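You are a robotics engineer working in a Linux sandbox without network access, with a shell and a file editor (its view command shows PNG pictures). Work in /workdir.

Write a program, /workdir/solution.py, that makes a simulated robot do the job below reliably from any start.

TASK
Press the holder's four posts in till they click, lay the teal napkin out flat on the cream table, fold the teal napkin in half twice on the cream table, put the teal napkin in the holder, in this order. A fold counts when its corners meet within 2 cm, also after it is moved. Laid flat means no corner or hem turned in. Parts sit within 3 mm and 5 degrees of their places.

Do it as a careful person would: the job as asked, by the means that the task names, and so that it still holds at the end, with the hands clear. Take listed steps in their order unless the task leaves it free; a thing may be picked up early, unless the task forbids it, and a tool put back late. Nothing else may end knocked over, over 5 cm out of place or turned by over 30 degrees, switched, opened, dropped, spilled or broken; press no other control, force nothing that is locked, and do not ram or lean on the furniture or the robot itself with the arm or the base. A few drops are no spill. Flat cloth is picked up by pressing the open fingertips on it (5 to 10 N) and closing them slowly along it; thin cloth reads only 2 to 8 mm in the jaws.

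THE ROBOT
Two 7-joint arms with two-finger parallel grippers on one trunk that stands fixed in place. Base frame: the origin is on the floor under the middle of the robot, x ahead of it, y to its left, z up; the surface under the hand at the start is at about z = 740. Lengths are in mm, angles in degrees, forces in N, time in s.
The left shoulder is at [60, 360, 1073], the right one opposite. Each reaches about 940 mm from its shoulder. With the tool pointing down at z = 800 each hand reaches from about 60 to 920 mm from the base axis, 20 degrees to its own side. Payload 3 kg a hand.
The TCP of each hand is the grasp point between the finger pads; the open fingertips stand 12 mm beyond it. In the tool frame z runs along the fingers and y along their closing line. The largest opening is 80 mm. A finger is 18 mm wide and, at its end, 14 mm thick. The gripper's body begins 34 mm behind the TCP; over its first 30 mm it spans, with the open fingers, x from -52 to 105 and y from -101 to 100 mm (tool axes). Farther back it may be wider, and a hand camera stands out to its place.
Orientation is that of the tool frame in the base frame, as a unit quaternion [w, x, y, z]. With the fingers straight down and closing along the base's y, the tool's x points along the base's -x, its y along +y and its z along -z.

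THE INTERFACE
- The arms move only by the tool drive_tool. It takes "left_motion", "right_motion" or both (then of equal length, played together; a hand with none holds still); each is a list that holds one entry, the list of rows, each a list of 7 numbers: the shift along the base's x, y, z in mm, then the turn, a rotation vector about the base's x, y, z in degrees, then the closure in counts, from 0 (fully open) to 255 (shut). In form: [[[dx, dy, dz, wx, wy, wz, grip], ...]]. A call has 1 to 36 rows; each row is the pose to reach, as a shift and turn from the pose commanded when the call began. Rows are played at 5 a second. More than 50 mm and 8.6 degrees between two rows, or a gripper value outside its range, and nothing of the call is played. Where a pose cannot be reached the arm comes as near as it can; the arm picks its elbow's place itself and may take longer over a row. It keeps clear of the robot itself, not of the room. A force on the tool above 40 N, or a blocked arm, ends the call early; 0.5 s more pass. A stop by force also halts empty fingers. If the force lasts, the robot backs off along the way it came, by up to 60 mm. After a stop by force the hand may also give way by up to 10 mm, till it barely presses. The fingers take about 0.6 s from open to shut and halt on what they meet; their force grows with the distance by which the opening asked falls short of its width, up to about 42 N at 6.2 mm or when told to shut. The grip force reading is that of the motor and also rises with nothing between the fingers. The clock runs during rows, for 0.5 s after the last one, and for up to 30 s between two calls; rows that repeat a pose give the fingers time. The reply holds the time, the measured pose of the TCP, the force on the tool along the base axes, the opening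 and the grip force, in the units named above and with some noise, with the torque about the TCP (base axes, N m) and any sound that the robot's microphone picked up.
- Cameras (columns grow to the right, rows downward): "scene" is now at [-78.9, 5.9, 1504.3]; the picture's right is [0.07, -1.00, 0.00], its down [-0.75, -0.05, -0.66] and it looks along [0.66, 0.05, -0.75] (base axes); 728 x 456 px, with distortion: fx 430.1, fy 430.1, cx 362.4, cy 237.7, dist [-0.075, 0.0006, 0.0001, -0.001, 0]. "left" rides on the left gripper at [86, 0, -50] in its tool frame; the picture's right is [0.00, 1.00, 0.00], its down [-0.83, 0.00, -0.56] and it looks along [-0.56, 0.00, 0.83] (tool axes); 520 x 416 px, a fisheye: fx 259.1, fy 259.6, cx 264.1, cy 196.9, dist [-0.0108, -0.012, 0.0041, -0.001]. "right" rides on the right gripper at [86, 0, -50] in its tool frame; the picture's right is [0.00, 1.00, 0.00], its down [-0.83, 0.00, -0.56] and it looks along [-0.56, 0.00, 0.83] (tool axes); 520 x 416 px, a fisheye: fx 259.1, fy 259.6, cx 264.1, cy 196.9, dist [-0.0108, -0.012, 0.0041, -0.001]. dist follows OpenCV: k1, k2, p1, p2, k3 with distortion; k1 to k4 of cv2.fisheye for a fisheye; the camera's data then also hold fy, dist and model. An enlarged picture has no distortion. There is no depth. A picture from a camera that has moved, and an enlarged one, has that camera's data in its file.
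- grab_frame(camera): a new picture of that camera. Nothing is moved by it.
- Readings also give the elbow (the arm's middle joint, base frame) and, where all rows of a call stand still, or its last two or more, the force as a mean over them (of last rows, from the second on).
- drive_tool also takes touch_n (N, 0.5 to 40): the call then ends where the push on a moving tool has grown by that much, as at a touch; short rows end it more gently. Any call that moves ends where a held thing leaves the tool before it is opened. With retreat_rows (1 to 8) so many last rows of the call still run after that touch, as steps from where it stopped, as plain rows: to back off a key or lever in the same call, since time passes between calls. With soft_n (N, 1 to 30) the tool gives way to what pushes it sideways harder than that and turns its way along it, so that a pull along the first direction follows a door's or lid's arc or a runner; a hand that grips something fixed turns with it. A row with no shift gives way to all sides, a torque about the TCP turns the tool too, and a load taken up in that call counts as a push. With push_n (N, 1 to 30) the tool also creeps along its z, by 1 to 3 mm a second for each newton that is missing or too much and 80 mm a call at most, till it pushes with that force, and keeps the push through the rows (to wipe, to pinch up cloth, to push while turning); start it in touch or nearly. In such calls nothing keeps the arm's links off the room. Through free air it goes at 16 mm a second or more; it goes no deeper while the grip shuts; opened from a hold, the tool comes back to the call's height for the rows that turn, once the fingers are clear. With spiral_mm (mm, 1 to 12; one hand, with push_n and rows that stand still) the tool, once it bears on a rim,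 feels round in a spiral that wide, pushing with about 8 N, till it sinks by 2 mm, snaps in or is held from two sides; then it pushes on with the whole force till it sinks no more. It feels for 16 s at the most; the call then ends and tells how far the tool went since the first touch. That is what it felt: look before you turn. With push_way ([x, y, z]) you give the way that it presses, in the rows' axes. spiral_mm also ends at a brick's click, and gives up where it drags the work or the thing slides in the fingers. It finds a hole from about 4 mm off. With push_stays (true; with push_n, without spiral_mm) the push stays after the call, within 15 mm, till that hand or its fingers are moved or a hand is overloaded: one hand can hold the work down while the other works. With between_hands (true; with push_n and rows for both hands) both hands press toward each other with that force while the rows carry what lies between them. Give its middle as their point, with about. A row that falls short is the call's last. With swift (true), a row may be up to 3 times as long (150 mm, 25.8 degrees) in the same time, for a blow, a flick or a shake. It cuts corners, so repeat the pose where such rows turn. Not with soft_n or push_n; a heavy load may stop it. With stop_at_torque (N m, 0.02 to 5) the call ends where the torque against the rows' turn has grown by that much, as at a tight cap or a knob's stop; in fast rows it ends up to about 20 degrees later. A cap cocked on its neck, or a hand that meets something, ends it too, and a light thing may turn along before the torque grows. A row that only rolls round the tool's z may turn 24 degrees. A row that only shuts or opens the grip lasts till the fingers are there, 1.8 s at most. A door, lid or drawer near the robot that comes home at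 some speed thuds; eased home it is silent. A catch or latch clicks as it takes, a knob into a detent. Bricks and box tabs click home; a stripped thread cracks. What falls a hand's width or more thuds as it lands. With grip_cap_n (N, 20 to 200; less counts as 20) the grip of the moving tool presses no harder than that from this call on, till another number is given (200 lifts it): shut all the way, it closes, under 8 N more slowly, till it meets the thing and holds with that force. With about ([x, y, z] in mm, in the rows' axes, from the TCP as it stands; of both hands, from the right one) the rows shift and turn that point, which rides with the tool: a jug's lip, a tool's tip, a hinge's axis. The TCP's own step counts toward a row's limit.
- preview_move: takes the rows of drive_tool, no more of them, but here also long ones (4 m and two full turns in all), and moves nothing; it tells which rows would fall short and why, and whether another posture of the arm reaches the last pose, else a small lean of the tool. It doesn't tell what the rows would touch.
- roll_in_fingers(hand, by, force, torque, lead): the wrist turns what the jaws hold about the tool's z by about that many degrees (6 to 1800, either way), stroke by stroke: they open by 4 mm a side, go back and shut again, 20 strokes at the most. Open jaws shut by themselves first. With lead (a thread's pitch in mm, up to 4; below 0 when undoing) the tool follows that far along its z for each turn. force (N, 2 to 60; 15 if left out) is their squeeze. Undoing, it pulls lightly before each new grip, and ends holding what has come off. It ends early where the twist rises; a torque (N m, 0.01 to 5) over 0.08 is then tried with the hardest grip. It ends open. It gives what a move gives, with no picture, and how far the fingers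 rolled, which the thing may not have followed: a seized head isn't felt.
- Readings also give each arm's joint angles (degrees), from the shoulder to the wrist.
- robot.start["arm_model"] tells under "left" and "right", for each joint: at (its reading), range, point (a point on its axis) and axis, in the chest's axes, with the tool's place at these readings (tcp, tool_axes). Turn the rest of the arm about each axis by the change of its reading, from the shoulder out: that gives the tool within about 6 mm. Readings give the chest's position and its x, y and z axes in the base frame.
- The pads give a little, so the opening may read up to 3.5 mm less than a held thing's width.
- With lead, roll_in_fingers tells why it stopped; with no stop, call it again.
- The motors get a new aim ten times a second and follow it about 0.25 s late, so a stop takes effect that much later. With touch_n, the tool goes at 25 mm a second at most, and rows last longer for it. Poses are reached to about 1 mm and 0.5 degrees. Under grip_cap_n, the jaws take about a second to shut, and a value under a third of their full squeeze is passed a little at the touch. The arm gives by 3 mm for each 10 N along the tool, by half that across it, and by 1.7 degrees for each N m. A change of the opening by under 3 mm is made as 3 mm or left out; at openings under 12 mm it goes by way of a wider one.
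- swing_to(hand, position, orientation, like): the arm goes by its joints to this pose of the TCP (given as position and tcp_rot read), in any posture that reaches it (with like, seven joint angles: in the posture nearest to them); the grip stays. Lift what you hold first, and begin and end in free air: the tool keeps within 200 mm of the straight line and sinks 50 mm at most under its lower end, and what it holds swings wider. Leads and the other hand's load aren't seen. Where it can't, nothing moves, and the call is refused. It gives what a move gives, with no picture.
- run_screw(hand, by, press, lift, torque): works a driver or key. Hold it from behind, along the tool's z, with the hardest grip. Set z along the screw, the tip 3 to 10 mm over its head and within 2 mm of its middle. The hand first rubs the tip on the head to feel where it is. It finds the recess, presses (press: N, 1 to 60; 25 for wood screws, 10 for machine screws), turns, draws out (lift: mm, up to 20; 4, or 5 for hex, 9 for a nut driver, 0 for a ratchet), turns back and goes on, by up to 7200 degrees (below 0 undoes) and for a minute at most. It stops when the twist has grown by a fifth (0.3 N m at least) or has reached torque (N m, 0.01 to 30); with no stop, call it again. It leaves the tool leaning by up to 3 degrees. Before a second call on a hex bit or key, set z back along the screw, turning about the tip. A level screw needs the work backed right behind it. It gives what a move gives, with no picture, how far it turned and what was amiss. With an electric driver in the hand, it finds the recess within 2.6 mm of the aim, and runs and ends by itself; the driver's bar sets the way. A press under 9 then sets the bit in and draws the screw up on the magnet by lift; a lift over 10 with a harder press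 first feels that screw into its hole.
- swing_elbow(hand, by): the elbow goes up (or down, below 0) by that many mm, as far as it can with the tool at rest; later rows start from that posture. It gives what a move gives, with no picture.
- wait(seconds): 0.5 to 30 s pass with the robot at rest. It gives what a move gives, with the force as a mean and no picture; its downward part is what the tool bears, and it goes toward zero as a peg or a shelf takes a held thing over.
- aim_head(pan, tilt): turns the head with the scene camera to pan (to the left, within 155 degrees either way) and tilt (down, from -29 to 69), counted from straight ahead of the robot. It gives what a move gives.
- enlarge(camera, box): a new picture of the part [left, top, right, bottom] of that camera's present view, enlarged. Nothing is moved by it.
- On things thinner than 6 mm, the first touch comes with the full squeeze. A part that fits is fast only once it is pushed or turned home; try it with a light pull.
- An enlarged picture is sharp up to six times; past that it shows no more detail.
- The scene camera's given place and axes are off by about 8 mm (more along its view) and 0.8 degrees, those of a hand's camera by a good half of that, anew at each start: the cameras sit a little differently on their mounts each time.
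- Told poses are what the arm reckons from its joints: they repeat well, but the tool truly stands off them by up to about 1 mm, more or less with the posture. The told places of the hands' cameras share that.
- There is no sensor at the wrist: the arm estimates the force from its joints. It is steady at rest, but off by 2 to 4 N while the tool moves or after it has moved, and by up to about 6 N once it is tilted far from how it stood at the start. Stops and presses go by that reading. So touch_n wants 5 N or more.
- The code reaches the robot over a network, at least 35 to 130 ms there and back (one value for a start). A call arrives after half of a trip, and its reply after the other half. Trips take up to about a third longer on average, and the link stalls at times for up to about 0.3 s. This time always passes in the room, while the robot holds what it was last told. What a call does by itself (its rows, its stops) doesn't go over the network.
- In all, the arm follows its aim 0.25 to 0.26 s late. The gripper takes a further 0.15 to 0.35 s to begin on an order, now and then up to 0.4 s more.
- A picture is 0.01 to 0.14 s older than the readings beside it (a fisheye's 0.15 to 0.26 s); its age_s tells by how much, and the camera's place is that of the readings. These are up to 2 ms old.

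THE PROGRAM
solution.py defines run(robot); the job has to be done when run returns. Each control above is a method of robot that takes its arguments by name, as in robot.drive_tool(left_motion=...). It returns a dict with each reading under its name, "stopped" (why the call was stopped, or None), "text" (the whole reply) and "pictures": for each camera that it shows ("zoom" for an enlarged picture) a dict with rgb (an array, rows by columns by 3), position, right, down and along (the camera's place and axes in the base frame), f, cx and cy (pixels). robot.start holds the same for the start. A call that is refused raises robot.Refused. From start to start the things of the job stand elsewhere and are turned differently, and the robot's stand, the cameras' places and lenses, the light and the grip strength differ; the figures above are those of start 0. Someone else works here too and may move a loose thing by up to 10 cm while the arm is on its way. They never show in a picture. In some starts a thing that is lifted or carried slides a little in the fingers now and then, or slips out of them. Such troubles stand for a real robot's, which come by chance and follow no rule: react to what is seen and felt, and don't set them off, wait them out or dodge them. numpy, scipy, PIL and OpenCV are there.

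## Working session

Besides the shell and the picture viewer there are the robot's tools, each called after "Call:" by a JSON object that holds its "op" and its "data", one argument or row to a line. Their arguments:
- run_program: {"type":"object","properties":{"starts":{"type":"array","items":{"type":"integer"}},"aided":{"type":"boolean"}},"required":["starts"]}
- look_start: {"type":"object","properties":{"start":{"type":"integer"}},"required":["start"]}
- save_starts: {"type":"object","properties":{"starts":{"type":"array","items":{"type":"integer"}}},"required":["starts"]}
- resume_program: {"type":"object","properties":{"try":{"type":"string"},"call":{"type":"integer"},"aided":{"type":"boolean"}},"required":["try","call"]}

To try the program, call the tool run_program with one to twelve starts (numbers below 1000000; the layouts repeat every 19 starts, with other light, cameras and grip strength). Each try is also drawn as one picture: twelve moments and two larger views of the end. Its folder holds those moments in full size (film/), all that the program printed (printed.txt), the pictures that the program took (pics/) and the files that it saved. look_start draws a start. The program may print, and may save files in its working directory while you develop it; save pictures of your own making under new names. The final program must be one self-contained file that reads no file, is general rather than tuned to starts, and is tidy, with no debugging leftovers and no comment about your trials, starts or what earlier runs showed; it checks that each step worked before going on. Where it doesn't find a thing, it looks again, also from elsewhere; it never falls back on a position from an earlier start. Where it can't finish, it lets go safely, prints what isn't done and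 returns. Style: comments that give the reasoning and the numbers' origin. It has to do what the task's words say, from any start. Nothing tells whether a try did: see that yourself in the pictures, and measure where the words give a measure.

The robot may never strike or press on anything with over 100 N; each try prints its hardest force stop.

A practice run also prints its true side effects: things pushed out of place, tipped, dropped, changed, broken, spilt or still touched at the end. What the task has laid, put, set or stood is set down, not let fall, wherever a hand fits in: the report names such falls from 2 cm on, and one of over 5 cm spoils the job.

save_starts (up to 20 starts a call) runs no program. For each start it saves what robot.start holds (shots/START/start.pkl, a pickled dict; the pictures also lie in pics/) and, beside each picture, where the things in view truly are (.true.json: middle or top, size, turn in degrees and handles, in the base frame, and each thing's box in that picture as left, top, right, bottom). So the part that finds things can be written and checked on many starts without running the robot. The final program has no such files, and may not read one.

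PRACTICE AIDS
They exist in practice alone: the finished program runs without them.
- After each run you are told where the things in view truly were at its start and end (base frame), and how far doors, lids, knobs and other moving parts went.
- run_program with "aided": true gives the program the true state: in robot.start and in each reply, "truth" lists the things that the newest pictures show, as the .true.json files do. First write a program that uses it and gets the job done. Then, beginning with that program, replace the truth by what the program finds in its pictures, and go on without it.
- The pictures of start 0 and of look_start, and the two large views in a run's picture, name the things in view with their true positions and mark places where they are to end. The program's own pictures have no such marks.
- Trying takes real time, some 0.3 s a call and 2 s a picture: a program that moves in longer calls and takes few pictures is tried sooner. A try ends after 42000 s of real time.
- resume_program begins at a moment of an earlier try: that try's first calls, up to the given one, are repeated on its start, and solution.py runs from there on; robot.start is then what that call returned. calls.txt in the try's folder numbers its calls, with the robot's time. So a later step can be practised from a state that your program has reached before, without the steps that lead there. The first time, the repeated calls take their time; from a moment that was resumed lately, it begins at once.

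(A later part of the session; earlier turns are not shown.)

```bash
cd /workdir && grep -H "#fold_first\|#fold_second\|##" runs/151_*/log.txt runs/14[0-9]_*/log.txt runs/150_*/log.txt runs/13[0-9]_*/log.txt | sed 's/runs.//; s/.log.txt://' | cut -c1-150 | tail -80; grep -n "rolled to where" -B45 -A12 src/d_posts.py | cut -c1-190
```

```text
151_start72  #fold_first max 378 [[3, -17, 1], [0, 0, 0], [375, -1, 0], [377, -20, 2]]
151_start72  #fold_second max 26 [[-5, -1, 4], [-9, 17, 2], [-6, 25, 1], [0, 0, 0]]
151_start73  #fold_first max 373 [[-372, -22, 1], [1, -14, 2], [0, 0, 0], [-372, -8, 9]]
151_start73  #fold_second max 330 [[-325, -5, 3], [-7, -7, 1], [0, 0, 0], [-330, -3, 7]]
151_start73  #fold_first max 376 [[-369, -10, 3], [-17, -12, 2], [0, 0, 0], [-376, 0, 8]]
151_start73  #fold_second max 344 [[-330, 2, 2], [-19, -3, 2], [0, 0, 0], [-344, -2, 6]]
151_start74  #fold_first max 382 [[376, 1, 6], [382, -21, 1], [8, -15, 3], [0, 0, 0]]
151_start74  #fold_second max 35 [[0, 0, 0], [-1, -35, 0], [4, -27, 3], [0, -1, 1]]
151_start75  #fold_first max 383 [[0, 0, 0], [-375, -1, 0], [-362, -1, 3], [8, -18, 0]]
151_start75  #fold_second max 247 [[0, 0, 0], [16, -120, 31], [63, 122, 30], [56, 119, 30]]
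151_start76  #fold_first max 376 [[5, -7, 4], [0, 0, 0], [374, 3, 0], [376, -9, 2]]
151_start76  #fold_second max 18 [[9, -1, 4], [0, 0, 0], [5, 9, 0], [12, -8, 0]]
151_start77  #fold_first max 375 [[375, -3, 1], [6, -8, 1], [0, 0, 0], [375, 5, 0]]
151_start77  #fold_second max 9 [[0, 0, 0], [0, -2, 4], [-8, 2, 1], [-7, 0, 0]]
151_start79  #fold_first max 521 [[-12, 370, 4], [0, 0, 0], [-371, -1, 0], [-368, 369, 1]]
151_start79  #fold_first max 521 [[-12, 370, 4], [0, 0, 0], [-371, -1, 0], [-368, 369, 1]]
151_start79  #fold_first max 376 [[0, 0, 0], [-376, -1, 2], [-368, -6, 1], [-22, -24, 0]]
151_start79  #fold_second max 172 [[11, 108, 24], [0, 0, 0], [25, 170, 0], [28, 163, 0]]
151_start80  #fold_first max 376 [[0, 0, 0], [4, -14, 9], [376, -16, 1], [374, -2, 0]]
151_start80  #fold_second max 22 [[0, 0, 0], [9, -17, 11], [13, -8, 0], [5, -4, 0]]
151_start82  #fold_first max 377 [[3, -15, 1], [0, 0, 0], [375, -1, 0], [377, -17, 2]]
151_start82  #fold_second max 377 [[3, -15, 1], [0, 0, 0], [375, 1, 0], [377, -16, 2]]
151_start82  #fold_second max 377 [[3, -15, 1], [0, 0, 0], [375, -1, 0], [377, -17, 2]]
151_start82  #fold_second max 377 [[3, -15, 1], [0, 0, 0], [375, 0, 0], [377, -16, 2]]
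151_start82  #fold_first max 374 [[0, 0, 0], [11, -6, 1], [371, -9, 1], [374, -1, 0]]
151_start82  #fold_second max 22 [[0, 0, 0], [14, -6, 1], [21, -7, 0], [5, -15, 0]]
141_start60  ##F2 max 25 [[0, 0, 3], [2, -6, 1], [-16, -10, 1], [-20, -15, 5]] t 713.5
141_start60  ##smooth max 26 [[0, 0, 2], [4, -4, 1], [-15, -9, 1], [-19, -15, 5]] t 733.8
142_start60  ##ironed max 370 [[0, 0, 1], [363, -36, 2], [365, -38, 1], [-3, -2, 1]] t 709.7
142_start60  ##F2 max 270 [[0, 0, 1], [-5, -4, 1], [51, -205, 1], [-54, -265, 3]] t 782.6
143_start60  ##F2 max 241 [[0, 0, 1], [-2, -2, 1], [53, -235, 1], [-62, -180, 3]] t 709.1
144_start60  ##margin max 361 [[0, 0, 1], [324, 3, 1], [343, -8, 1], [-18, -11, 3]] t 673.9
144_start60  ##F2 max 20 [[0, 0, 5], [8, 11, 1], [-11, 12, 1], [-10, 4, 4]] t 731.2
145_start60  #fold_second max 23 [[-11, -11, 3], [0, 0, 0], [-20, -4, 0], [-20, -10, 3]]
146_start60  #fold_second max 19 [[-10, -9, 3], [0, 0, 0], [-13, 1, 0], [-17, -7, 3]]
130_start60  ##F2 max 23 [[0, 0, 3], [11, -2, 1], [-4, -7, 1], [-11, -8, 3]] t 695.0
130_start60  ##L max 23 [[0, 0, 3], [11, -2, 1], [-4, -7, 1], [-11, -8, 3]] t 742.4
131_start60  ##F2 max 25 [[0, 0, 3], [19, 7, 1], [3, 1, 1], [-5, 0, 2]] t 694.4
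131_start60  ##L max 25 [[0, 0, 3], [19, 7, 1], [3, 1, 1], [-5, 0, 2]] t 738.1
132_start60  ##F2 max 199 [[0, 0, 2], [8, -9, 1], [79, -183, 1], [3, -171, 1]] t 695.4
132_start60  ##L max 174 [[0, 0, 19], [18, -3, 19], [61, -163, 19], [-10, -154, 19]] t 782.0
133_start60  ##F2 max 22 [[0, 0, 3], [19, 1, 1], [1, -4, 1], [-3, -2, 1]] t 705.8
133_start60  ##L max 17 [[0, 0, 20], [15, 0, 19], [3, 1, 19], [-2, -3, 19]] t 801.3
139_start60  #fold_second max 28 [[4, 3, 1], [0, 0, 0], [-14, -8, 0], [-17, -16, 4]]
114-            if self.room.clear(hand, pose, jaws) and reaches(hand, pose.at_height(TRAVEL_Z)):
115-                cost = abs(wrap(turn, 90)) + abs(tilt) + 0.5 * np.linalg.norm(offset) - min(self.room.leeway(pose, jaws), 10)
116-                grips.append((cost + 10 * self.fumbles * self.chance.random(), hand, pose))
117-        return [grip[1:] for grip in sorted(grips, key=lambda grip: grip[0])]
118-
119-    def grip_lying(self, hand, pose, jaws, width):
120-        """Comes straight down to that pose and shuts the jaws; True if they then read that width."""
121-        self.room.park([OTHER[hand]])
122-        self.room.travel(hand, pose.at_height(TRAVEL_Z + 30), opening=jaws)
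123-        self.room.settle(hand, pose.at_height(TRAVEL_Z + 30))
124-        self.rig.go({hand: pose.at_height(HOLDER_Z + 85)}, speed=60)     # the fingers are still over any post
125-        self.room.settle(hand, pose.at_height(HOLDER_Z + 85))
126-        self.rig.go({hand: pose}, touch_n=8)
127-        if self.rig.pose(hand).p[2] < pose.p[2] + 4:
128-            self.rig.set_jaws([hand], 0.0, rows=3)
129-        log("  lying grip", hand, pose, self.rig.pose(hand), self.rig.width(hand))  # DEV
130-        if abs(self.rig.width(hand) - width) < 4.0:
131-            return True
132-        self.fumbles += 1
133-        self.rig.set_jaws([hand], jaws, rows=3)
134-        self.rig.go({hand: self.rig.pose(hand).at_height(TRAVEL_Z)}, speed=150)
135-        return False
136-
137-    def free_lying(self, post, level):
138-        """Lays a post that lies hemmed in on open table, or else slides the holder away from it."""
139-        room, tilts = self.room, (0, 12, 18, -15, -28, -40)
140-        spot, along = room.open_spot(90.0), [(shift, 0) for shift in (0, -12, 12, -22, 22, -29, 29)]
141-        askew = [turn for turn in range(-180, 180, 6) if 30 < abs(wrap(turn, 180)) < 75]
142-        # Across it anywhere; where it lies along a rim, from end to end; or askew, which turns it square to the jaws.
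143-        for offsets, turns, jaws, width in ((along, (0, 25, -25, 180, 155, -155), POST_JAWS, 2 * POST_RADIUS),
144-                                            ([(0, 0), (0, 5.5), (0, -5.5)], (90, -90, 82, -82, 98, -98), FULL_OPEN, POST_LENGTH),
145-                                            (along, askew, 66.0, 2 * POST_RADIUS)):
146-            for hand, pose in self.lying_grips(post, level, offsets, turns, tilts, jaws):
147-                down = room.pose_at(hand, at(spot, pose.p[2] - level + TABLE_Z + 1), pose.yaw, tilts=(pose.tilt,))
148-                if down is None:
149-                    continue
150-                if self.grip_lying(hand, pose, jaws, width):
151-                    self.lift(hand)
152-                    room.travel(hand, down.moved(30 * UP))
153-                    self.rig.go({hand: down}, touch_n=7)
154-                    self.rig.set_jaws([hand], jaws, rows=6)
155-                    self.rig.go({hand: self.rig.pose(hand).at_height(TRAVEL_Z)}, speed=100)
156-                return
157-        self.fumbles += 1
158-        if level == TABLE_Z and np.abs(own_places(post, room.holder)).max() > HOLDER_SIDE / 2 + 90:
159:            raise Trouble("a post has rolled to where no hand gets at it")
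160-        if room.seated and level == TABLE_Z:
161-            room.slide_holder(room.holder + at(60 * unit(room.holder[:2] - post[:2]), 0), 20, 20)
162-
163-    def take_lying(self, post, level):
164-        """One hand takes a lying post by its foot and offers the ball to the other, which is returned."""
165-        # The ball must point away from the camera, where the hand's body is short.
166-        grips = self.lying_grips(post, level, [(12.0 - POST_LENGTH / 2, 0.0)], range(-30, 31, 10), (0, 12, -15, -28), POST_JAWS)
167-        if not grips or self.fumbles % 3 == 2:
168-            self.fumbles += bool(grips)
169-            return self.free_lying(post, level)
170-        giver, pose = grips[0]
171-        taker = OTHER[giver]
```

```bash
cd /workdir && cat /tmp/mid.py; cat /tmp/idx.py; for s in 73 75 79 76 77 82 80; do echo == $s; grep -n "middle\|@held\|left behind\|SEE fold_first" runs/151_start$s/log.txt | cut -c1-150; done
```

```text
import sys; sys.path.insert(0,'/tmp')
from ld import load
import cv2,numpy as np
out=[]
for a in sys.argv[1:]:
    r,i=a.split(':'); D=load(r); i=int(i)   # i: index of fold_first picture
    ks=[next(k for k in range(i,len(D)) if D[k]['tag']==t and D[k]['camera']=='left') for t in ('hover','held','behind')]
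    for k,box in zip(ks,((204,90,324,186),(164,150,364,310),(114,90,414,330))):
        im=D[k]['picture']['rgb'][box[1]:box[3],box[0]:box[2],::-1]; im=cv2.resize(im,(260,208),interpolation=cv2.INTER_CUBIC); im=(255*(im/255.)**0.6).astype(np.uint8)
        cv2.putText(im,f"{r[4:]} {k} {D[k]['tag']}",(3,14),0,.5,(0,0,255),1); out.append(im)
while len(out)%6: out.append(out[0]*0)
cv2.imwrite('/workdir/v/a.png',np.vstack([np.hstack(out[k:k+6]) for k in range(0,len(out),6)]))
import sys; sys.path.insert(0,'/tmp')
from ld import load
for r in sys.argv[1:]:
    D=load(r); print(r,' '.join(f"{i}:{d['tag']}{d['camera'][0] if d['camera']!='scene' else ''}" for i,d in enumerate(D) if d['tag'] in('held','hang','down','fold_first','fold_second','loaded')))
== 73
176:  @held 255 [2.2, 2.2] [[-3, -256, -30], [-3, 4, -28], [364, 67, -30], [345, -301, -32]]
188:SEE fold_first #43 [618.  85.  33.] 372 184 fill 0.95 cell [0.0, 0.32, 0.86] area 65 C 2 | open 0.5 top 772 hems 373 14 372 16 diag 372 373 z [742
195:  middle [[-185, -23], [188, -15], [186, -1], [-185, -9]]
197:  @held 159 [2.2, 1.7] [[-163, -1, -27], [169, 0, -27], [170, 12, -28], [-163, 6, -20]]
198:  left behind 0.68
250:  @held 257 [2.2, 2.2] [[-6, -258, -29], [-6, 5, -28], [362, 70, -31], [362, -305, -31]]
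262:SEE fold_first #82 [614.  73.  36.] 371 185 fill 0.943 cell [0.0, 0.74, 0.89] area 65 C 4 | open 0.51 top 758 hems 352 21 376 13 diag 370 359 z [7
269:  middle [[-182, -11], [171, -13], [188, -1], [-188, -1]]
271:  @held 159 [2.2, 2.0] [[-160, 4, -26], [165, -5, -24], [178, 3, -28], [-167, 10, -22]]
272:  left behind 0.6
== 75
144:  @held 259 [2.0, 2.0] [[363, 59, -30], [357, -315, -29], [-6, -266, -27], [-3, 5, -28]]
156:SEE fold_first #32 [640.  94.  38.] 380 179 fill 0.936 cell [0.0, 0.81, 0.96] area 64 C 4 | open 0.51 top 755 hems 375 13 370 19 diag 362 383 z [7
163:  middle [[185, 1], [-189, -1], [-177, -1], [193, -17]]
165:  @held 158 [2.0, 2.0] [[177, 3, -29], [-173, -2, -29], [-158, 0, -27], [172, 0, -28]]
166:  left behind 0.05
== 79
147:SEE fold_first #29 [578. 140.   9.] 367 363 fill 0.964 cell [0.74, 0.93, 0.93] area 128 C 4 | open 0.99 top 754 hems 370 371 370 356 diag 517 521 
151:SEE fold_first #30 [578. 140.   9.] 367 363 fill 0.965 cell [0.75, 0.93, 0.93] area 128 C 4 | open 0.99 top 754 hems 370 371 370 356 diag 517 521 
163:  @held 271 [1.7, 1.7] [[357, 58, -32], [361, -313, -33], [-5, -275, -30], [-5, 17, -21]]
175:SEE fold_first #45 [643. 121.  35.] 369 177 fill 0.961 cell [0.0, 0.71, 0.93] area 63 C 4 | open 0.52 top 762 hems 376 9 347 32 diag 368 355 z [74
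182:  middle [[187, -2], [-188, -3], [-181, -8], [166, -25]]
184:  @held 160 [2.3, 2.3] [[178, 1, -30], [-184, -8, -27], [-167, -4, -29], [157, -12, -29]]
185:  left behind 0.36
== 76
177:  @held 260 [2.3, 2.3] [[-3, -262, -31], [351, -298, -20], [361, 57, -33], [-6, 8, -29]]
189:SEE fold_first #51 [653. 134.  34.] 376 184 fill 0.951 cell [0.0, 0.83, 0.93] area 66 C 3 | open 0.52 top 753 hems 9 374 13 371 diag 369 376 z [74
196:  middle [[-184, -10], [-189, -3], [185, 0], [187, -12]]
198:  @held 160 [4.7, 2.0] [[-162, 2, -25], [-170, 5, -28], [167, 10, -28], [169, -3, -25]]
199:  left behind 0.0
225:  middle [[-173, -9], [-182, -8], [-178, 1], [-170, -16]]
227:  @held 155 [3.1, 2.7] [[-150, 8, -32], [-163, 2, -34], [-159, 11, -34], [-152, -4, -36]]
228:  left behind 0.0
== 77
175:  @held 265 [1.7, 2.0] [[-9, 8, -25], [-8, -271, -30], [353, -321, -31], [361, 40, -30]]
187:SEE fold_first #52 [634.  86.  38.] 374 186 fill 0.951 cell [0.0, 0.85, 0.89] area 66 C 4 | open 0.51 top 755 hems 369 10 375 9 diag 375 369 z [74
194:  middle [[186, -10], [-183, -15], [-189, -7], [186, -1]]
196:  @held 159 [2.2, 1.8] [[167, 4, -28], [-162, -3, -28], [-168, 4, -30], [165, 11, -30]]
197:  left behind 0.0
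223:  middle [[-172, -5], [-172, -7], [-180, -3], [-179, -5]]
225:  @held 155 [2.8, 2.2] [[-156, 7, -36], [-154, 2, -33], [-162, 7, -35], [-162, 7, -36]]
226:  left behind 0.0
== 82
146:  @held 256 [2.3, 2.0] [[-4, -261, -29], [358, -318, -31], [364, 53, -31], [-4, 6, -28]]
158:SEE fold_first #33 [660. 139.  34.] 387 173 fill 0.909 cell [0.0, 0.08, 0.95] area 61 C 1 | open 0.48 top 765 hems 16 375 16 374 diag 372 377 z [7
161:  no middle None
164:  no middle None
167:  no middle None
247:  @held 263 [2.3, 2.0] [[357, -326, -32], [14, -292, -21], [-4, 10, -25], [365, 47, -32]]
259:SEE fold_first #81 [647. 128.  34.] 372 178 fill 0.951 cell [0.0, 0.89, 0.93] area 63 C 4 | open 0.52 top 754 hems 13 359 9 374 diag 371 363 z [74
266:  middle [[-189, 0], [-177, -6], [182, -9], [185, 0]]
268:  @held 159 [2.0, 2.0] [[-167, 14, -28], [-156, 7, -27], [167, 5, -27], [171, 10, -28]]
269:  left behind 0.0
295:  middle [[-183, 7], [-169, 2], [-162, 1], [-177, -8]]
297:  @held 133 [2.0, 2.3] [[-170, 1, -36], [-157, -4, -34], [-149, -4, -36], [-163, -13, -36]]
298:  left behind 0.0
== 80
225:  @held 262 [2.3, 2.3] [[361, -328, -28], [-4, -272, -26], [-5, 11, -24], [363, 43, -31]]
237:SEE fold_first #77 [640.  92.  36.] 375 180 fill 0.946 cell [0.0, 0.88, 0.95] area 64 C 4 | open 0.52 top 754 hems 17 372 14 374 diag 376 370 z [7
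244:  middle [[-190, 2], [-185, -12], [186, -14], [184, 0]]
246:  @held 159 [3.4, 1.7] [[-168, 13, -29], [-161, -1, -21], [168, 2, -28], [169, 9, -29]]
247:  left behind 0.0
272:  middle [[-182, 4], [-174, -13], [-169, -4], [-177, 0]]
274:  @held 144 [3.2, 1.7] [[-163, 19, -35], [-154, 2, -24], [-151, 12, -35], [-158, 15, -35]]
275:  left behind 0.0
```

```bash
cd /workdir && python3 /tmp/mid.py 151_start73:43 151_start73:82 151_start75:32 151_start79:45 151_start76:51 151_start77:52 151_start82:81 151_start80:77; grep -h "SEE fold_first" runs/151_start72/log.txt runs/151_start74/log.txt | cut -c1-60
```

```text
SEE fold_first #39 [608.  70.  38.] 376 189 fill 0.937 cell 
SEE fold_first #50 [655.  89.  36.] 382 188 fill 0.939 cell 
```

View /workdir/v/a.png

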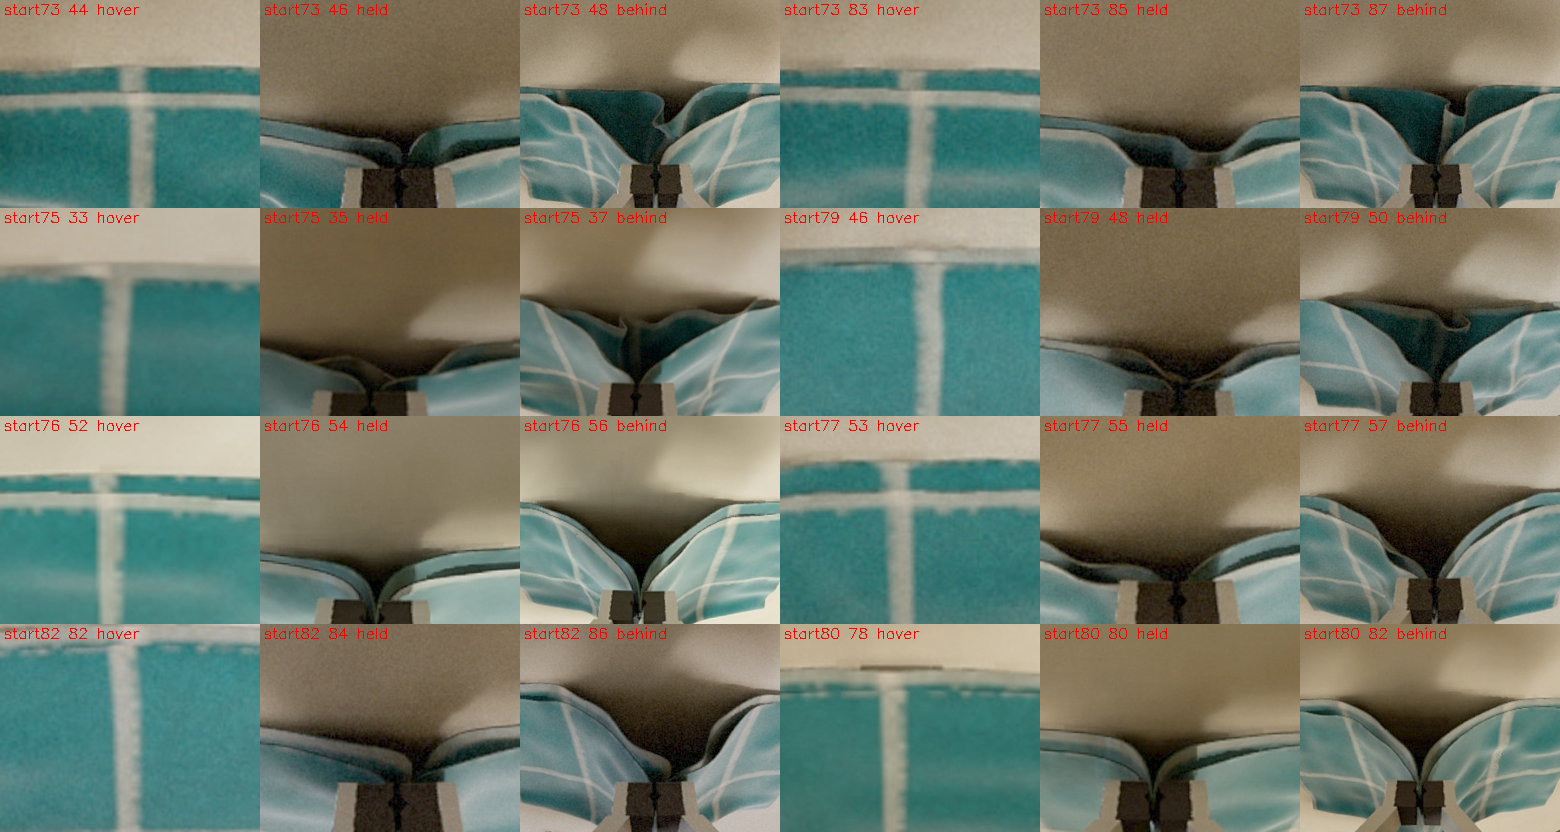

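```bash
cd /workdir; for s in 72 73 74 75 76 77 79 80 82; do echo == $s; awk '/FLAT/{p=1} p{print} /#fold_first/{p=0}' runs/151_start$s/log.txt | grep "foot\|  end\|taut\|@hang\|@down\|#fold\|lying" | cut -c1-140 | sed 's/array//g' | awk '/lying/{l[n++]=$0; next} /@down/{print l[n-2]; print l[n-1]} {print}'; done; grep -h "@held 1[56]" runs/151_start72/log.txt runs/151_start74/log.txt | cut -c1-120
```

```text
== 72
 foot 19.0
  end left [-5.5  2. ] [(3, 0, 0)]
  end right [-7.  -1.5] [(0, 0, -1)]
  taut 266 289 [-1.4  2.5] [0.  1.1]
  @hang 289 [2.4, 2.4] [[-9, -293, -27], [33, -312, -348], [38, 49, -347], [1, 2, -29]]
  lying left (([-0.5, -2. ]), [(2, 0, 0)])
  lying right (([-0.5,  3.5]), [(1, -1, 0)])
  @down 267 [2.4, 2.4] [[-5, -281, -14], [-21, -318, -14], [-20, 49, -14], [-1, 15, -14]]
  #fold_first max 378 [[3, -17, 1], [0, 0, 0], [375, -1, 0], [377, -20, 2]]
== 73
 foot 19.0
  end left [-3.2 -4. ] [(1, 0, 1)]
  end right [-7.7  3. ] [(0, 2, 0)]
  taut 255 288 [-1.2  1.3] [-0.9  0.4]
  @hang 288 [2.2, 2.2] [[-8, -289, -28], [0, 9, -26], [4, 56, -345], [5, -303, -343]]
  lying left (([-0.5, -4. ]), [(2, 1, -1)])
  lying right (([-0.4,  4.4]), [(3, 8, 2)])
  @down 266 [2.2, 2.2] [[-1, -282, -13], [-1, 14, -13], [-19, 50, -13], [-12, -312, -3]]
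  #fold_first max 373 [[-372, -22, 1], [1, -14, 2], [0, 0, 0], [-372, -8, 9]]
 foot 19.0
  end left [-1.3 -6.5] [(1, -1, 0)]
  end right [-6.8 -0.7] [(0, 0, 2)]
  taut 258 287 [-0.5  1.9] [0.1 0.5]
  @hang 287 [2.2, 2.0] [[-10, -291, -28], [-1, 11, -24], [-4, 55, -347], [2, -308, -350]]
  lying left (([ 0., -4.]), [(2, 0, -1)])
  lying right (([-0.2,  3.3]), [(3, 2, -1)])
  @down 262 [2.2, 2.0] [[-5, -278, -14], [-3, 15, -13], [-21, 51, -13], [-18, -315, -5]]
  #fold_first max 376 [[-369, -10, 3], [-17, -12, 2], [0, 0, 0], [-376, 0, 8]]
== 74
 foot 19.0
  end left [2.1 6.4] [(1, 0, 1)]
  end right [-4.4  3. ] [(2, 1, -2)]
  taut 264 290 [-1.5  1.5] [-0.3  0.7]
  @hang 290 [1.8, 1.8] [[27, 58, -343], [-1, 4, -28], [-11, -291, -26], [34, -310, -356]]
  lying left (([ 0.5, -1.1]), [(0, -3, 2)])
  lying right (([-0.7,  1. ]), [(3, 0, -1)])
  @down 266 [1.8, 1.8] [[-22, 47, -1], [-3, 16, -12], [-3, -281, -13], [-19, -319, -13]]
  #fold_first max 382 [[376, 1, 6], [382, -21, 1], [8, -15, 3], [0, 0, 0]]
== 75
 foot 13.0
  end left [3.8 1. ] [(3, 1, -1)]
  end right [3.3 4.2] [(2, 0, -1)]
  taut 260 287 [-2.3  0.6] [-1.9 -0.7]
  @hang 287 [2.0, 2.0] [[15, 50, -348], [-3, -311, -353], [-13, -293, -26], [1, 8, -26]]
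  lying left (([-1.3, -2.4]), [(0, -1, -1)])
  lying right (([0.4, 0.3]), [(1, 0, 2)])
  @down 263 [2.0, 2.0] [[-18, 54, -16], [-14, -314, -16], [-5, -277, -16], [-2, 15, -15]]
  #fold_first max 383 [[0, 0, 0], [-375, -1, 0], [-362, -1, 3], [8, -18, 0]]
== 76
 foot 13.0
  end left [-3.7 -1.1] [(3, 0, 2)]
  end right [-3.8 -1. ] [(0, 1, 0)]
  taut 261 289 [-0.8  2.3] [-0.1  0.6]
  @hang 289 [2.3, 2.3] [[-12, -293, -26], [22, -307, -343], [37, 39, -349], [4, -1, -30]]
  lying left (([-0.5, -6.2]), [(2, -1, 5)])
  lying right (([1., 6.]), [(1, 7, 4)])
  @down 266 [2.3, 2.3] [[-6, -280, -14], [-6, -312, -14], [-15, 42, -14], [0, 15, -14]]
  #fold_first max 376 [[5, -7, 4], [0, 0, 0], [374, 3, 0], [376, -9, 2]]
== 77
 foot 16.0
  end left [-8.5  4.5] [(0, -3, 1)]
  end right [-6.5  2. ] [(1, -3, 1)]
  taut 265 287 [-1.3  1.5] [-0.6  0. ]
  @hang 287 [1.7, 1.8] [[-5, 8, -26], [-16, -291, -25], [17, -329, -345], [22, 28, -348]]
  lying left (([-1.5, -5.5]), [(3, -1, 4)])
  lying right (([2.1, 2.7]), [(2, -1, 2)])
  @down 263 [1.7, 1.8] [[-5, 15, -14], [-6, -279, -14], [-16, -315, -14], [-17, 49, -13]]
  #fold_first max 375 [[375, -3, 1], [6, -8, 1], [0, 0, 0], [375, 5, 0]]
== 79
 foot 13.0
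  #fold_first max 521 [[-12, 370, 4], [0, 0, 0], [-371, -1, 0], [-368, 369, 1]]
== 80
 foot 16.0
  end left [0.5 1.5] [(2, 0, 2)]
  end right [4.4 1. ] [(1, 1, 0)]
  taut 262 289 [0.1 0.6] [0.3 1.7]
  @hang 289 [2.3, 2.3] [[17, -332, -355], [-11, -295, -25], [-3, 14, -21], [7, 26, -342]]
  lying left (([2.6, 0.6]), [(3, -5, 6)])
  lying right (([ 1. , -0.9]), [(0, 0, 1)])
  @down 266 [2.1, 2.3] [[-17, -319, -13], [-4, -280, -13], [-2, 14, -13], [-22, 47, 1]]
  #fold_first max 376 [[0, 0, 0], [4, -14, 9], [376, -16, 1], [374, -2, 0]]
== 82
 foot 19.0
  end left [-3.3 -1.1] [(3, 2, 0)]
  end right [-1.   5.7] [(0, 1, -3)]
  taut 256 288 [0.1 2.1] [1.6 1.3]
  @hang 288 [2.3, 2.0] [[-12, -295, -27], [12, -305, -360], [32, 55, -345], [1, 2, -29]]
  lying left (([ 0.5, -0.9]), [(2, -4, 2)])
  lying right (([-0.4,  0.8]), [(1, 0, 2)])
  @down 263 [2.3, 2.0] [[-2, -280, -14], [-20, -316, -14], [-25, 50, -14], [-7, 14, -14]]
  #fold_first max 377 [[3, -15, 1], [0, 0, 0], [375, -1, 0], [377, -17, 2]]
 foot 13.0
  end left [-2.1  0.5] [(2, 0, 0)]
  end right [0.7 0.7] [(1, 2, -3)]
  taut 263 289 [-1.   2.7] [0.4 2. ]
  @hang 289 [2.3, 2.0] [[42, -309, -370], [13, -316, -6], [-2, 12, -24], [22, 49, -344]]
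  lying left (([ 1.2, -0.9]), [(3, -5, 3)])
  lying right (([-1. ,  1.5]), [(0, 2, 0)])
  @down 265 [2.3, 2.0] [[-12, -317, -13], [12, -282, 8], [-3, 16, -14], [-18, 50, -14]]
  #fold_first max 374 [[0, 0, 0], [11, -6, 1], [371, -9, 1], [374, -1, 0]]
  @held 160 [2.4, 2.0] [[-164, -14, -28], [-169, 3, -29], [168, 11, -29], [172, -15, -28]]
  @held 159 [2.3, 1.8] [[167, 14, -24], [169, -10, -29], [-160, -9, -28], [-169, 7, -30]]
  @held 157 [1.8, 2.1] [[-159, 8, -35], [-159, -27, -35], [-154, -18, -32], [-159, 7, -34]]
```

```bash
cd /workdir && cat /tmp/ld.py; cat > /tmp/cor.py <<'E'
import sys; sys.path.insert(0,'/tmp')
from ld import load
from off import m
import cv2,numpy as np
out=[]
for a in sys.argv[1:]:
    r,i=a.split(':'); d=load(r)[int(i)]; v=m.View(d['picture'],d['mount']); C=np.array(d['truth']['own_corners'])
    A=m.heading(35); s=C[:,:2]@A
    for sel in (s<s.mean(),s>s.mean()):
        c=C[sel,:2].mean(0); sg=np.sign((c-C[:,:2].mean(0))@A)
        g=m.level_grid(c-30*sg*A,-m.left_of(A),A,(-30,90),(-60,60)); im=v.sample(g)[...,::-1].copy(); im=(255*(im/255.)**0.8).astype(np.uint8)
        for p in C[sel]:
            q=p[:2]-g[0,0,:2]; cv2.circle(im,(int(2*q@A),int(-2*q@m.left_of(A))),2,(0,0,255),-1)
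        cv2.putText(im,f"{r[4:]} {i}",(3,14),0,.5,(0,0,255),1); out.append(im)
while len(out)%6: out.append(out[0]*0)
cv2.imwrite('/workdir/v/a.png',np.vstack([np.hstack(out[k:k+6]) for k in range(0,len(out),6)]))
E
python3 /tmp/cor.py 151_start73:43 151_start73:82 151_start75:32 151_start79:45 151_start76:51 151_start77:52 151_start82:81 151_start80:77 151_start72:39 151_start74:50 151_start82:33
```

```text
import pickle,cv2
def load(r):
    D=pickle.load(open(f'/workdir/runs/{r}/seen.pkl','rb'))
    for d in D:
        if d['picture']['rgb'].ndim<3: d['picture']['rgb']=cv2.imdecode(d['picture']['rgb'],1)
    return D
```

View /workdir/v/a.png

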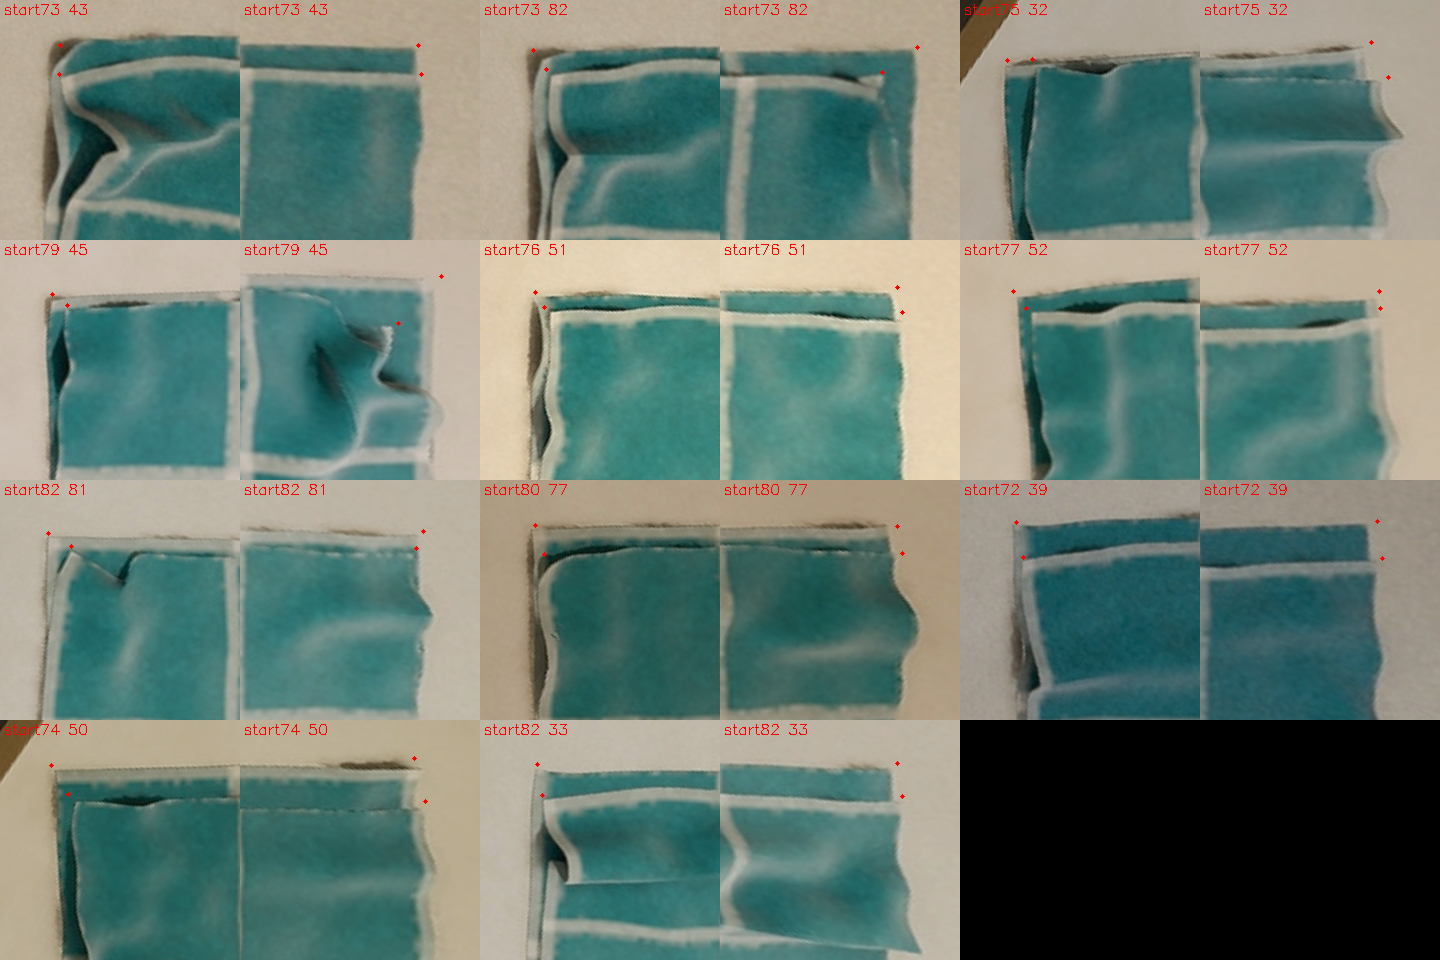

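```bash
cd /workdir && cat > /tmp/t40.py <<'E'
import sys; sys.path.insert(0,'/tmp')
from off import *
np=m.np
r=room_for('102_start54'); n=m.Napkin(r); H=n.hands
r.table=np.array([570,-100,0.])
a=m.heading(35); l=m.left_of(a); rim=np.array([620,80])+92*l
P={h:m.tilted(m.at(rim-d*l,753),35-90*m.SIDE[h],t) for h,d,t in zip(m.HANDS,(9,168),(int(sys.argv[1]),10))}
hold=m.Hold(P)
for ang in (0,15,30,45,55):
    print('angle',ang,'x=',list(range(360,641,40)))
    for y in range(-140,-341,-30):
        row=[]
        for x in range(360,641,40):
            r.holder=np.array([x,y,ang],float)
            W=[hold.poses(r.holder[:2]+s*m.heading(ang),m.HOLDER_Z+m.TIP+z,ang,lean) for s,z,lean in m.LOADING]
            row.append(('%4d'%max(w['left'].lean@m.heading(ang) for w in W[1:4])+'/%-3d'%(W[-1]['left'].lean@m.heading(ang))+('  ' if H.passable(W) else '! ')) if all(W) else '   --     ')
        print('  %4d'%y,''.join(row))
E
python3 src/build.py z0.py; python3 /tmp/t40.py 10; python3 /tmp/t40.py 18 | head -40; grep -n "" runs/151_start73/calls.txt | awk 'NR%1==0' | sed -n 1,3p; grep "SEE fold_first" runs/151_start73/log.txt | sed 's/.* t / t /'; grep lane runs/151_start7[2-9]/log.txt
```

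```text
2713 lines
angle 0 x= [360, 400, 440, 480, 520, 560, 600, 640]
  -140  -40/-12   -40/-12   -40/-12   -40/-12   -40/-12   -32/-12   -16/-12    -8/4  ! 
  -170  -40/-12   -40/-12   -40/-12   -40/-12   -40/-12   -24/-12   -16/-4 !    0/4  ! 
  -200  -40/-12   -40/-12   -40/-12   -40/-12   -32/-12   -24/-12    -8/4  !    0/12 ! 
  -230  -40/-12   -40/-12   -40/-12   -32/-12   -24/-12   -16/-4 !    0/12 !    8/20 ! 
  -260  -40/-12   -40/-12   -40/-12   -32/-12   -16/-12    -8/4  !    8/20 !   16/36 ! 
  -290  -40/-12   -40/-12   -32/-12   -24/-12    -8/-4 !    0/12 !   16/28 !    --     
  -320  -40/-12   -32/-12   -24/-12   -16/-4 !    0/12 !    8/28 !    --        --     
angle 15 x= [360, 400, 440, 480, 520, 560, 600, 640]
  -140  -40/-12   -40/-12   -40/-12   -40/-12   -40/-12   -40/-12   -31/-12   -24/-12  
  -170  -40/-12   -40/-12   -40/-12   -40/-12   -40/-12   -40/-12   -31/-12   -16/-4 ! 
  -200  -40/-12   -40/-12   -40/-12   -40/-12   -40/-12   -40/-12   -24/-12    -8/-4 ! 
  -230  -40/-12   -40/-12   -40/-12   -40/-12   -40/-12   -31/-12   -16/-12    -8/3  ! 
  -260  -40/-12   -40/-12   -40/-12   -40/-12   -40/-12   -24/-12    -8/3  !    8/20 ! 
  -290  -40/-12   -40/-12   -40/-12   -40/-12   -31/-12   -16/-4 !    0/12 !    --     
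  -320  -40/-12   -40/-12   -40/-12   -31/-12   -24/-12    -8/3  !    --        --     
angle 30 x= [360, 400, 440, 480, 520, 560, 600, 640]
  -140  -40/-12   -40/-12   -40/-12   -40/-12   -40/-12   -40/-12   -32/-12   -16/-12  
  -170  -40/-12   -40/-12   -40/-12   -40/-12   -40/-12   -40/-12   -32/-12   -24/-12  
  -200  -40/-12   -40/-12   -40/-12   -40/-12   -40/-12   -40/-12   -32/-12   -24/-12  
  -230  -40/-12   -40/-12   -40/-12   -40/-12   -40/-12   -40/-12   -32/-12   -24/-12  
  -260  -40/-12   -40/-12   -40/-12   -40/-12   -40/-12   -40/-12   -32/-12   -16/-4 ! 
  -290  -40/-12   -40/-12   -40/-12   -40/-12   -40/-12   -40/-12   -24/-12     --     
  -320  -40/-12   -40/-12   -40/-12   -40/-12   -40/-12   -32/-12    -8/3  !    --     
angle 45 x= [360, 400, 440, 480, 520, 560, 600, 640]
  -140  -40/-12   -40/-12   -40/-12   -40/-12   -40/-12   -32/-12   -24/-12   -16/-4 ! 
  -170  -40/-12   -40/-12   -40/-12   -40/-12   -40/-12   -40/-12   -24/-12   -16/-4 ! 
  -200  -40/-12   -40/-12   -40/-12   -40/-12   -40/-12   -40/-12   -32/-12     --     
  -230  -40/-12   -40/-12   -40/-12   -40/-12     --        --        --        --     
  -260    --        --        --        --        --        --        --        --     
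  -290    --        --        --        --        --        --        --        --     
  -320    --        --        --        --        --        --        --        --     
angle 55 x= [360, 400, 440, 480, 520, 560, 600, 640]
  -140  -40/-12   -40/-12   -40/-12   -40/-12     --        --        --        --     
  -170  -40/-12   -40/-12     --        --        --        --        --        --     
  -200    --        --        --        --        --        --        --        --     
  -230    --        --        --        --        --        --        --        --     
  -260    --        --        --        --        --        --        --        --     
  -290    --        --        --        --        --        --        --        --     
  -320    --        --        --        --        --        --        --        --     
angle 0 x= [360, 400, 440, 480, 520, 560, 600, 640]
  -140  -40/-12   -40/-12   -40/-12   -40/-12   -40/-12   -32/-12   -24/-12   -16/-4 ! 
  -170  -40/-12   -40/-12   -40/-12   -40/-12   -40/-12   -32/-12   -16/-12    -8/4  ! 
  -200  -40/-12   -40/-12   -40/-12   -40/-12   -40/-12   -24/-12   -16/-4 !    0/12 ! 
  -230  -40/-12   -40/-12   -40/-12   -40/-12   -32/-12   -16/-12    -8/4  !    0/20 ! 
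  -260  -40/-12   -40/-12   -40/-12   -32/-12   -24/-12   -16/-4 !    0/12 !    8/28 ! 
  -290  -40/-12   -40/-12   -40/-12   -32/-12   -16/-4 !   -8/4  !    8/20 !    --     
  -320  -40/-12   -40/-12   -32/-12   -24/-12    -8/4  !    0/20 !   16/44 !    --     
angle 15 x= [360, 400, 440, 480, 520, 560, 600, 640]
  -140  -40/-12   -40/-12   -40/-12   -40/-12   -40/-12   -40/-12   -32/-12   -24/-12  
  -170  -40/-12   -40/-12   -40/-12   -40/-12   -40/-12   -40/-12   -40/-12   -24/-12  
  -200  -40/-12   -40/-12   -40/-12   -40/-12   -40/-12   -40/-12   -32/-12   -16/-12  
  -230  -40/-12   -40/-12   -40/-12   -40/-12   -40/-12   -40/-12   -24/-12   -16/-4 ! 
  -260  -40/-12   -40/-12   -40/-12   -40/-12   -40/-12   -32/-12   -24/-12    -8/3  ! 
  -290  -40/-12   -40/-12   -40/-12   -40/-12   -40/-12   -24/-12    -8/3  !    8/20 ! 
  -320  -40/-12   -40/-12   -40/-12   -40/-12   -32/-12   -16/-4 !    0/11 !    --     
angle 30 x= [360, 400, 440, 480, 520, 560, 600, 640]
  -140  -40/-12   -40/-12   -40/-12   -40/-12   -40/-12   -40/-12   -32/-12   -16/-12  
  -170  -40/-12   -40/-12   -40/-12   -40/-12   -40/-12   -40/-12   -32/-12   -24/-12  
  -200  -40/-12   -40/-12   -40/-12   -40/-12   -40/-12   -40/-12   -32/-12   -24/-12  
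  -230  -40/-12   -40/-12   -40/-12   -40/-12   -40/-12   -40/-12   -32/-12   -24/-12  
  -260  -40/-12   -40/-12   -40/-12   -40/-12   -40/-12   -40/-12   -32/-12   -24/-12  
  -290  -40/-12   -40/-12   -40/-12   -40/-12   -40/-12   -40/-12   -40/-12   -16/-4 ! 
  -320  -40/-12   -40/-12   -40/-12   -40/-12   -40/-12   -40/-12   -24/-12     0/20 ! 
angle 45 x= [360, 400, 440, 480, 520, 560, 600, 640]
  -140  -40/-12   -40/-12   -40/-12   -40/-12   -40/-12   -32/-12   -24/-12   -16/-3 ! 
  -170  -40/-12   -40/-12   -40/-12   -40/-12   -40/-12   -40/-12   -24/-12   -16/-3 ! 
  -200  -40/-12   -40/-12   -40/-12   -40/-12   -40/-12   -40/-12   -32/-12   -16/-12  
  -230  -40/-12   -40/-12   -40/-12   -40/-12   -40/-12   -40/-12   -32/-12   -24/-12  
  -260  -40/-12   -40/-12   -40/-12   -40/-12   -40/-12   -40/-12   -32/-12   -24/-12  
  -290  -40/-12   -40/-12   -40/-12   -40/-12   -40/-12   -40/-12   -40/-12     --     
  -320  -40/-12   -40/-12   -40/-12     --        --        --        --        --     
angle 55 x= [360, 400, 440, 480, 520, 560, 600, 640]
  -140  -40/-12   -40/-12   -40/-12   -40/-12   -40/-12   -32/-12   -24/-12   -16/-4 ! 
  -170  -40/-12   -40/-12   -40/-12   -40/-12   -40/-12   -40/-12   -24/-12   -16/-4 ! 
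  -200  -40/-12   -40/-12   -40/-12   -40/-12   -40/-12   -40/-12     --        --     
  -230  -40/-12   -40/-12   -40/-12   -40/-12     --        --        --        --     
  -260  -40/-12   -40/-12     --        --        --        --        --        --     
  -290    --        --        --        --        --        --        --        --     
  -320    --        --        --        --        --        --        --        --     
1:1 1.7 s swing_to
2:2 3.9 s swing_to
3:3 5.0 s aim_head
 t 788
 t 1040
runs/151_start72/log.txt:lane 82 near 227 between -198 310
runs/151_start73/log.txt:lane 94 near 231 between -180 319
runs/151_start73/log.txt:lane 94 near 231 between -180 319
runs/151_start73/log.txt:lane 94 near 231 between -180 319
runs/151_start74/log.txt:lane 79 near 427 between -200 304
runs/151_start75/log.txt:lane 105 near 427 between -175 350
runs/151_start75/log.txt:lane 105 near 427 between -175 350
runs/151_start76/log.txt:lane 162 near 379 between -118 422
runs/151_start77/log.txt:lane 89 near 331 between -191 359
runs/151_start78/log.txt:lane 131 near 231 between -149 409
runs/151_start79/log.txt:lane 115 near 279 between -148 340
runs/151_start79/log.txt:lane 115 near 279 between -148 340
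```

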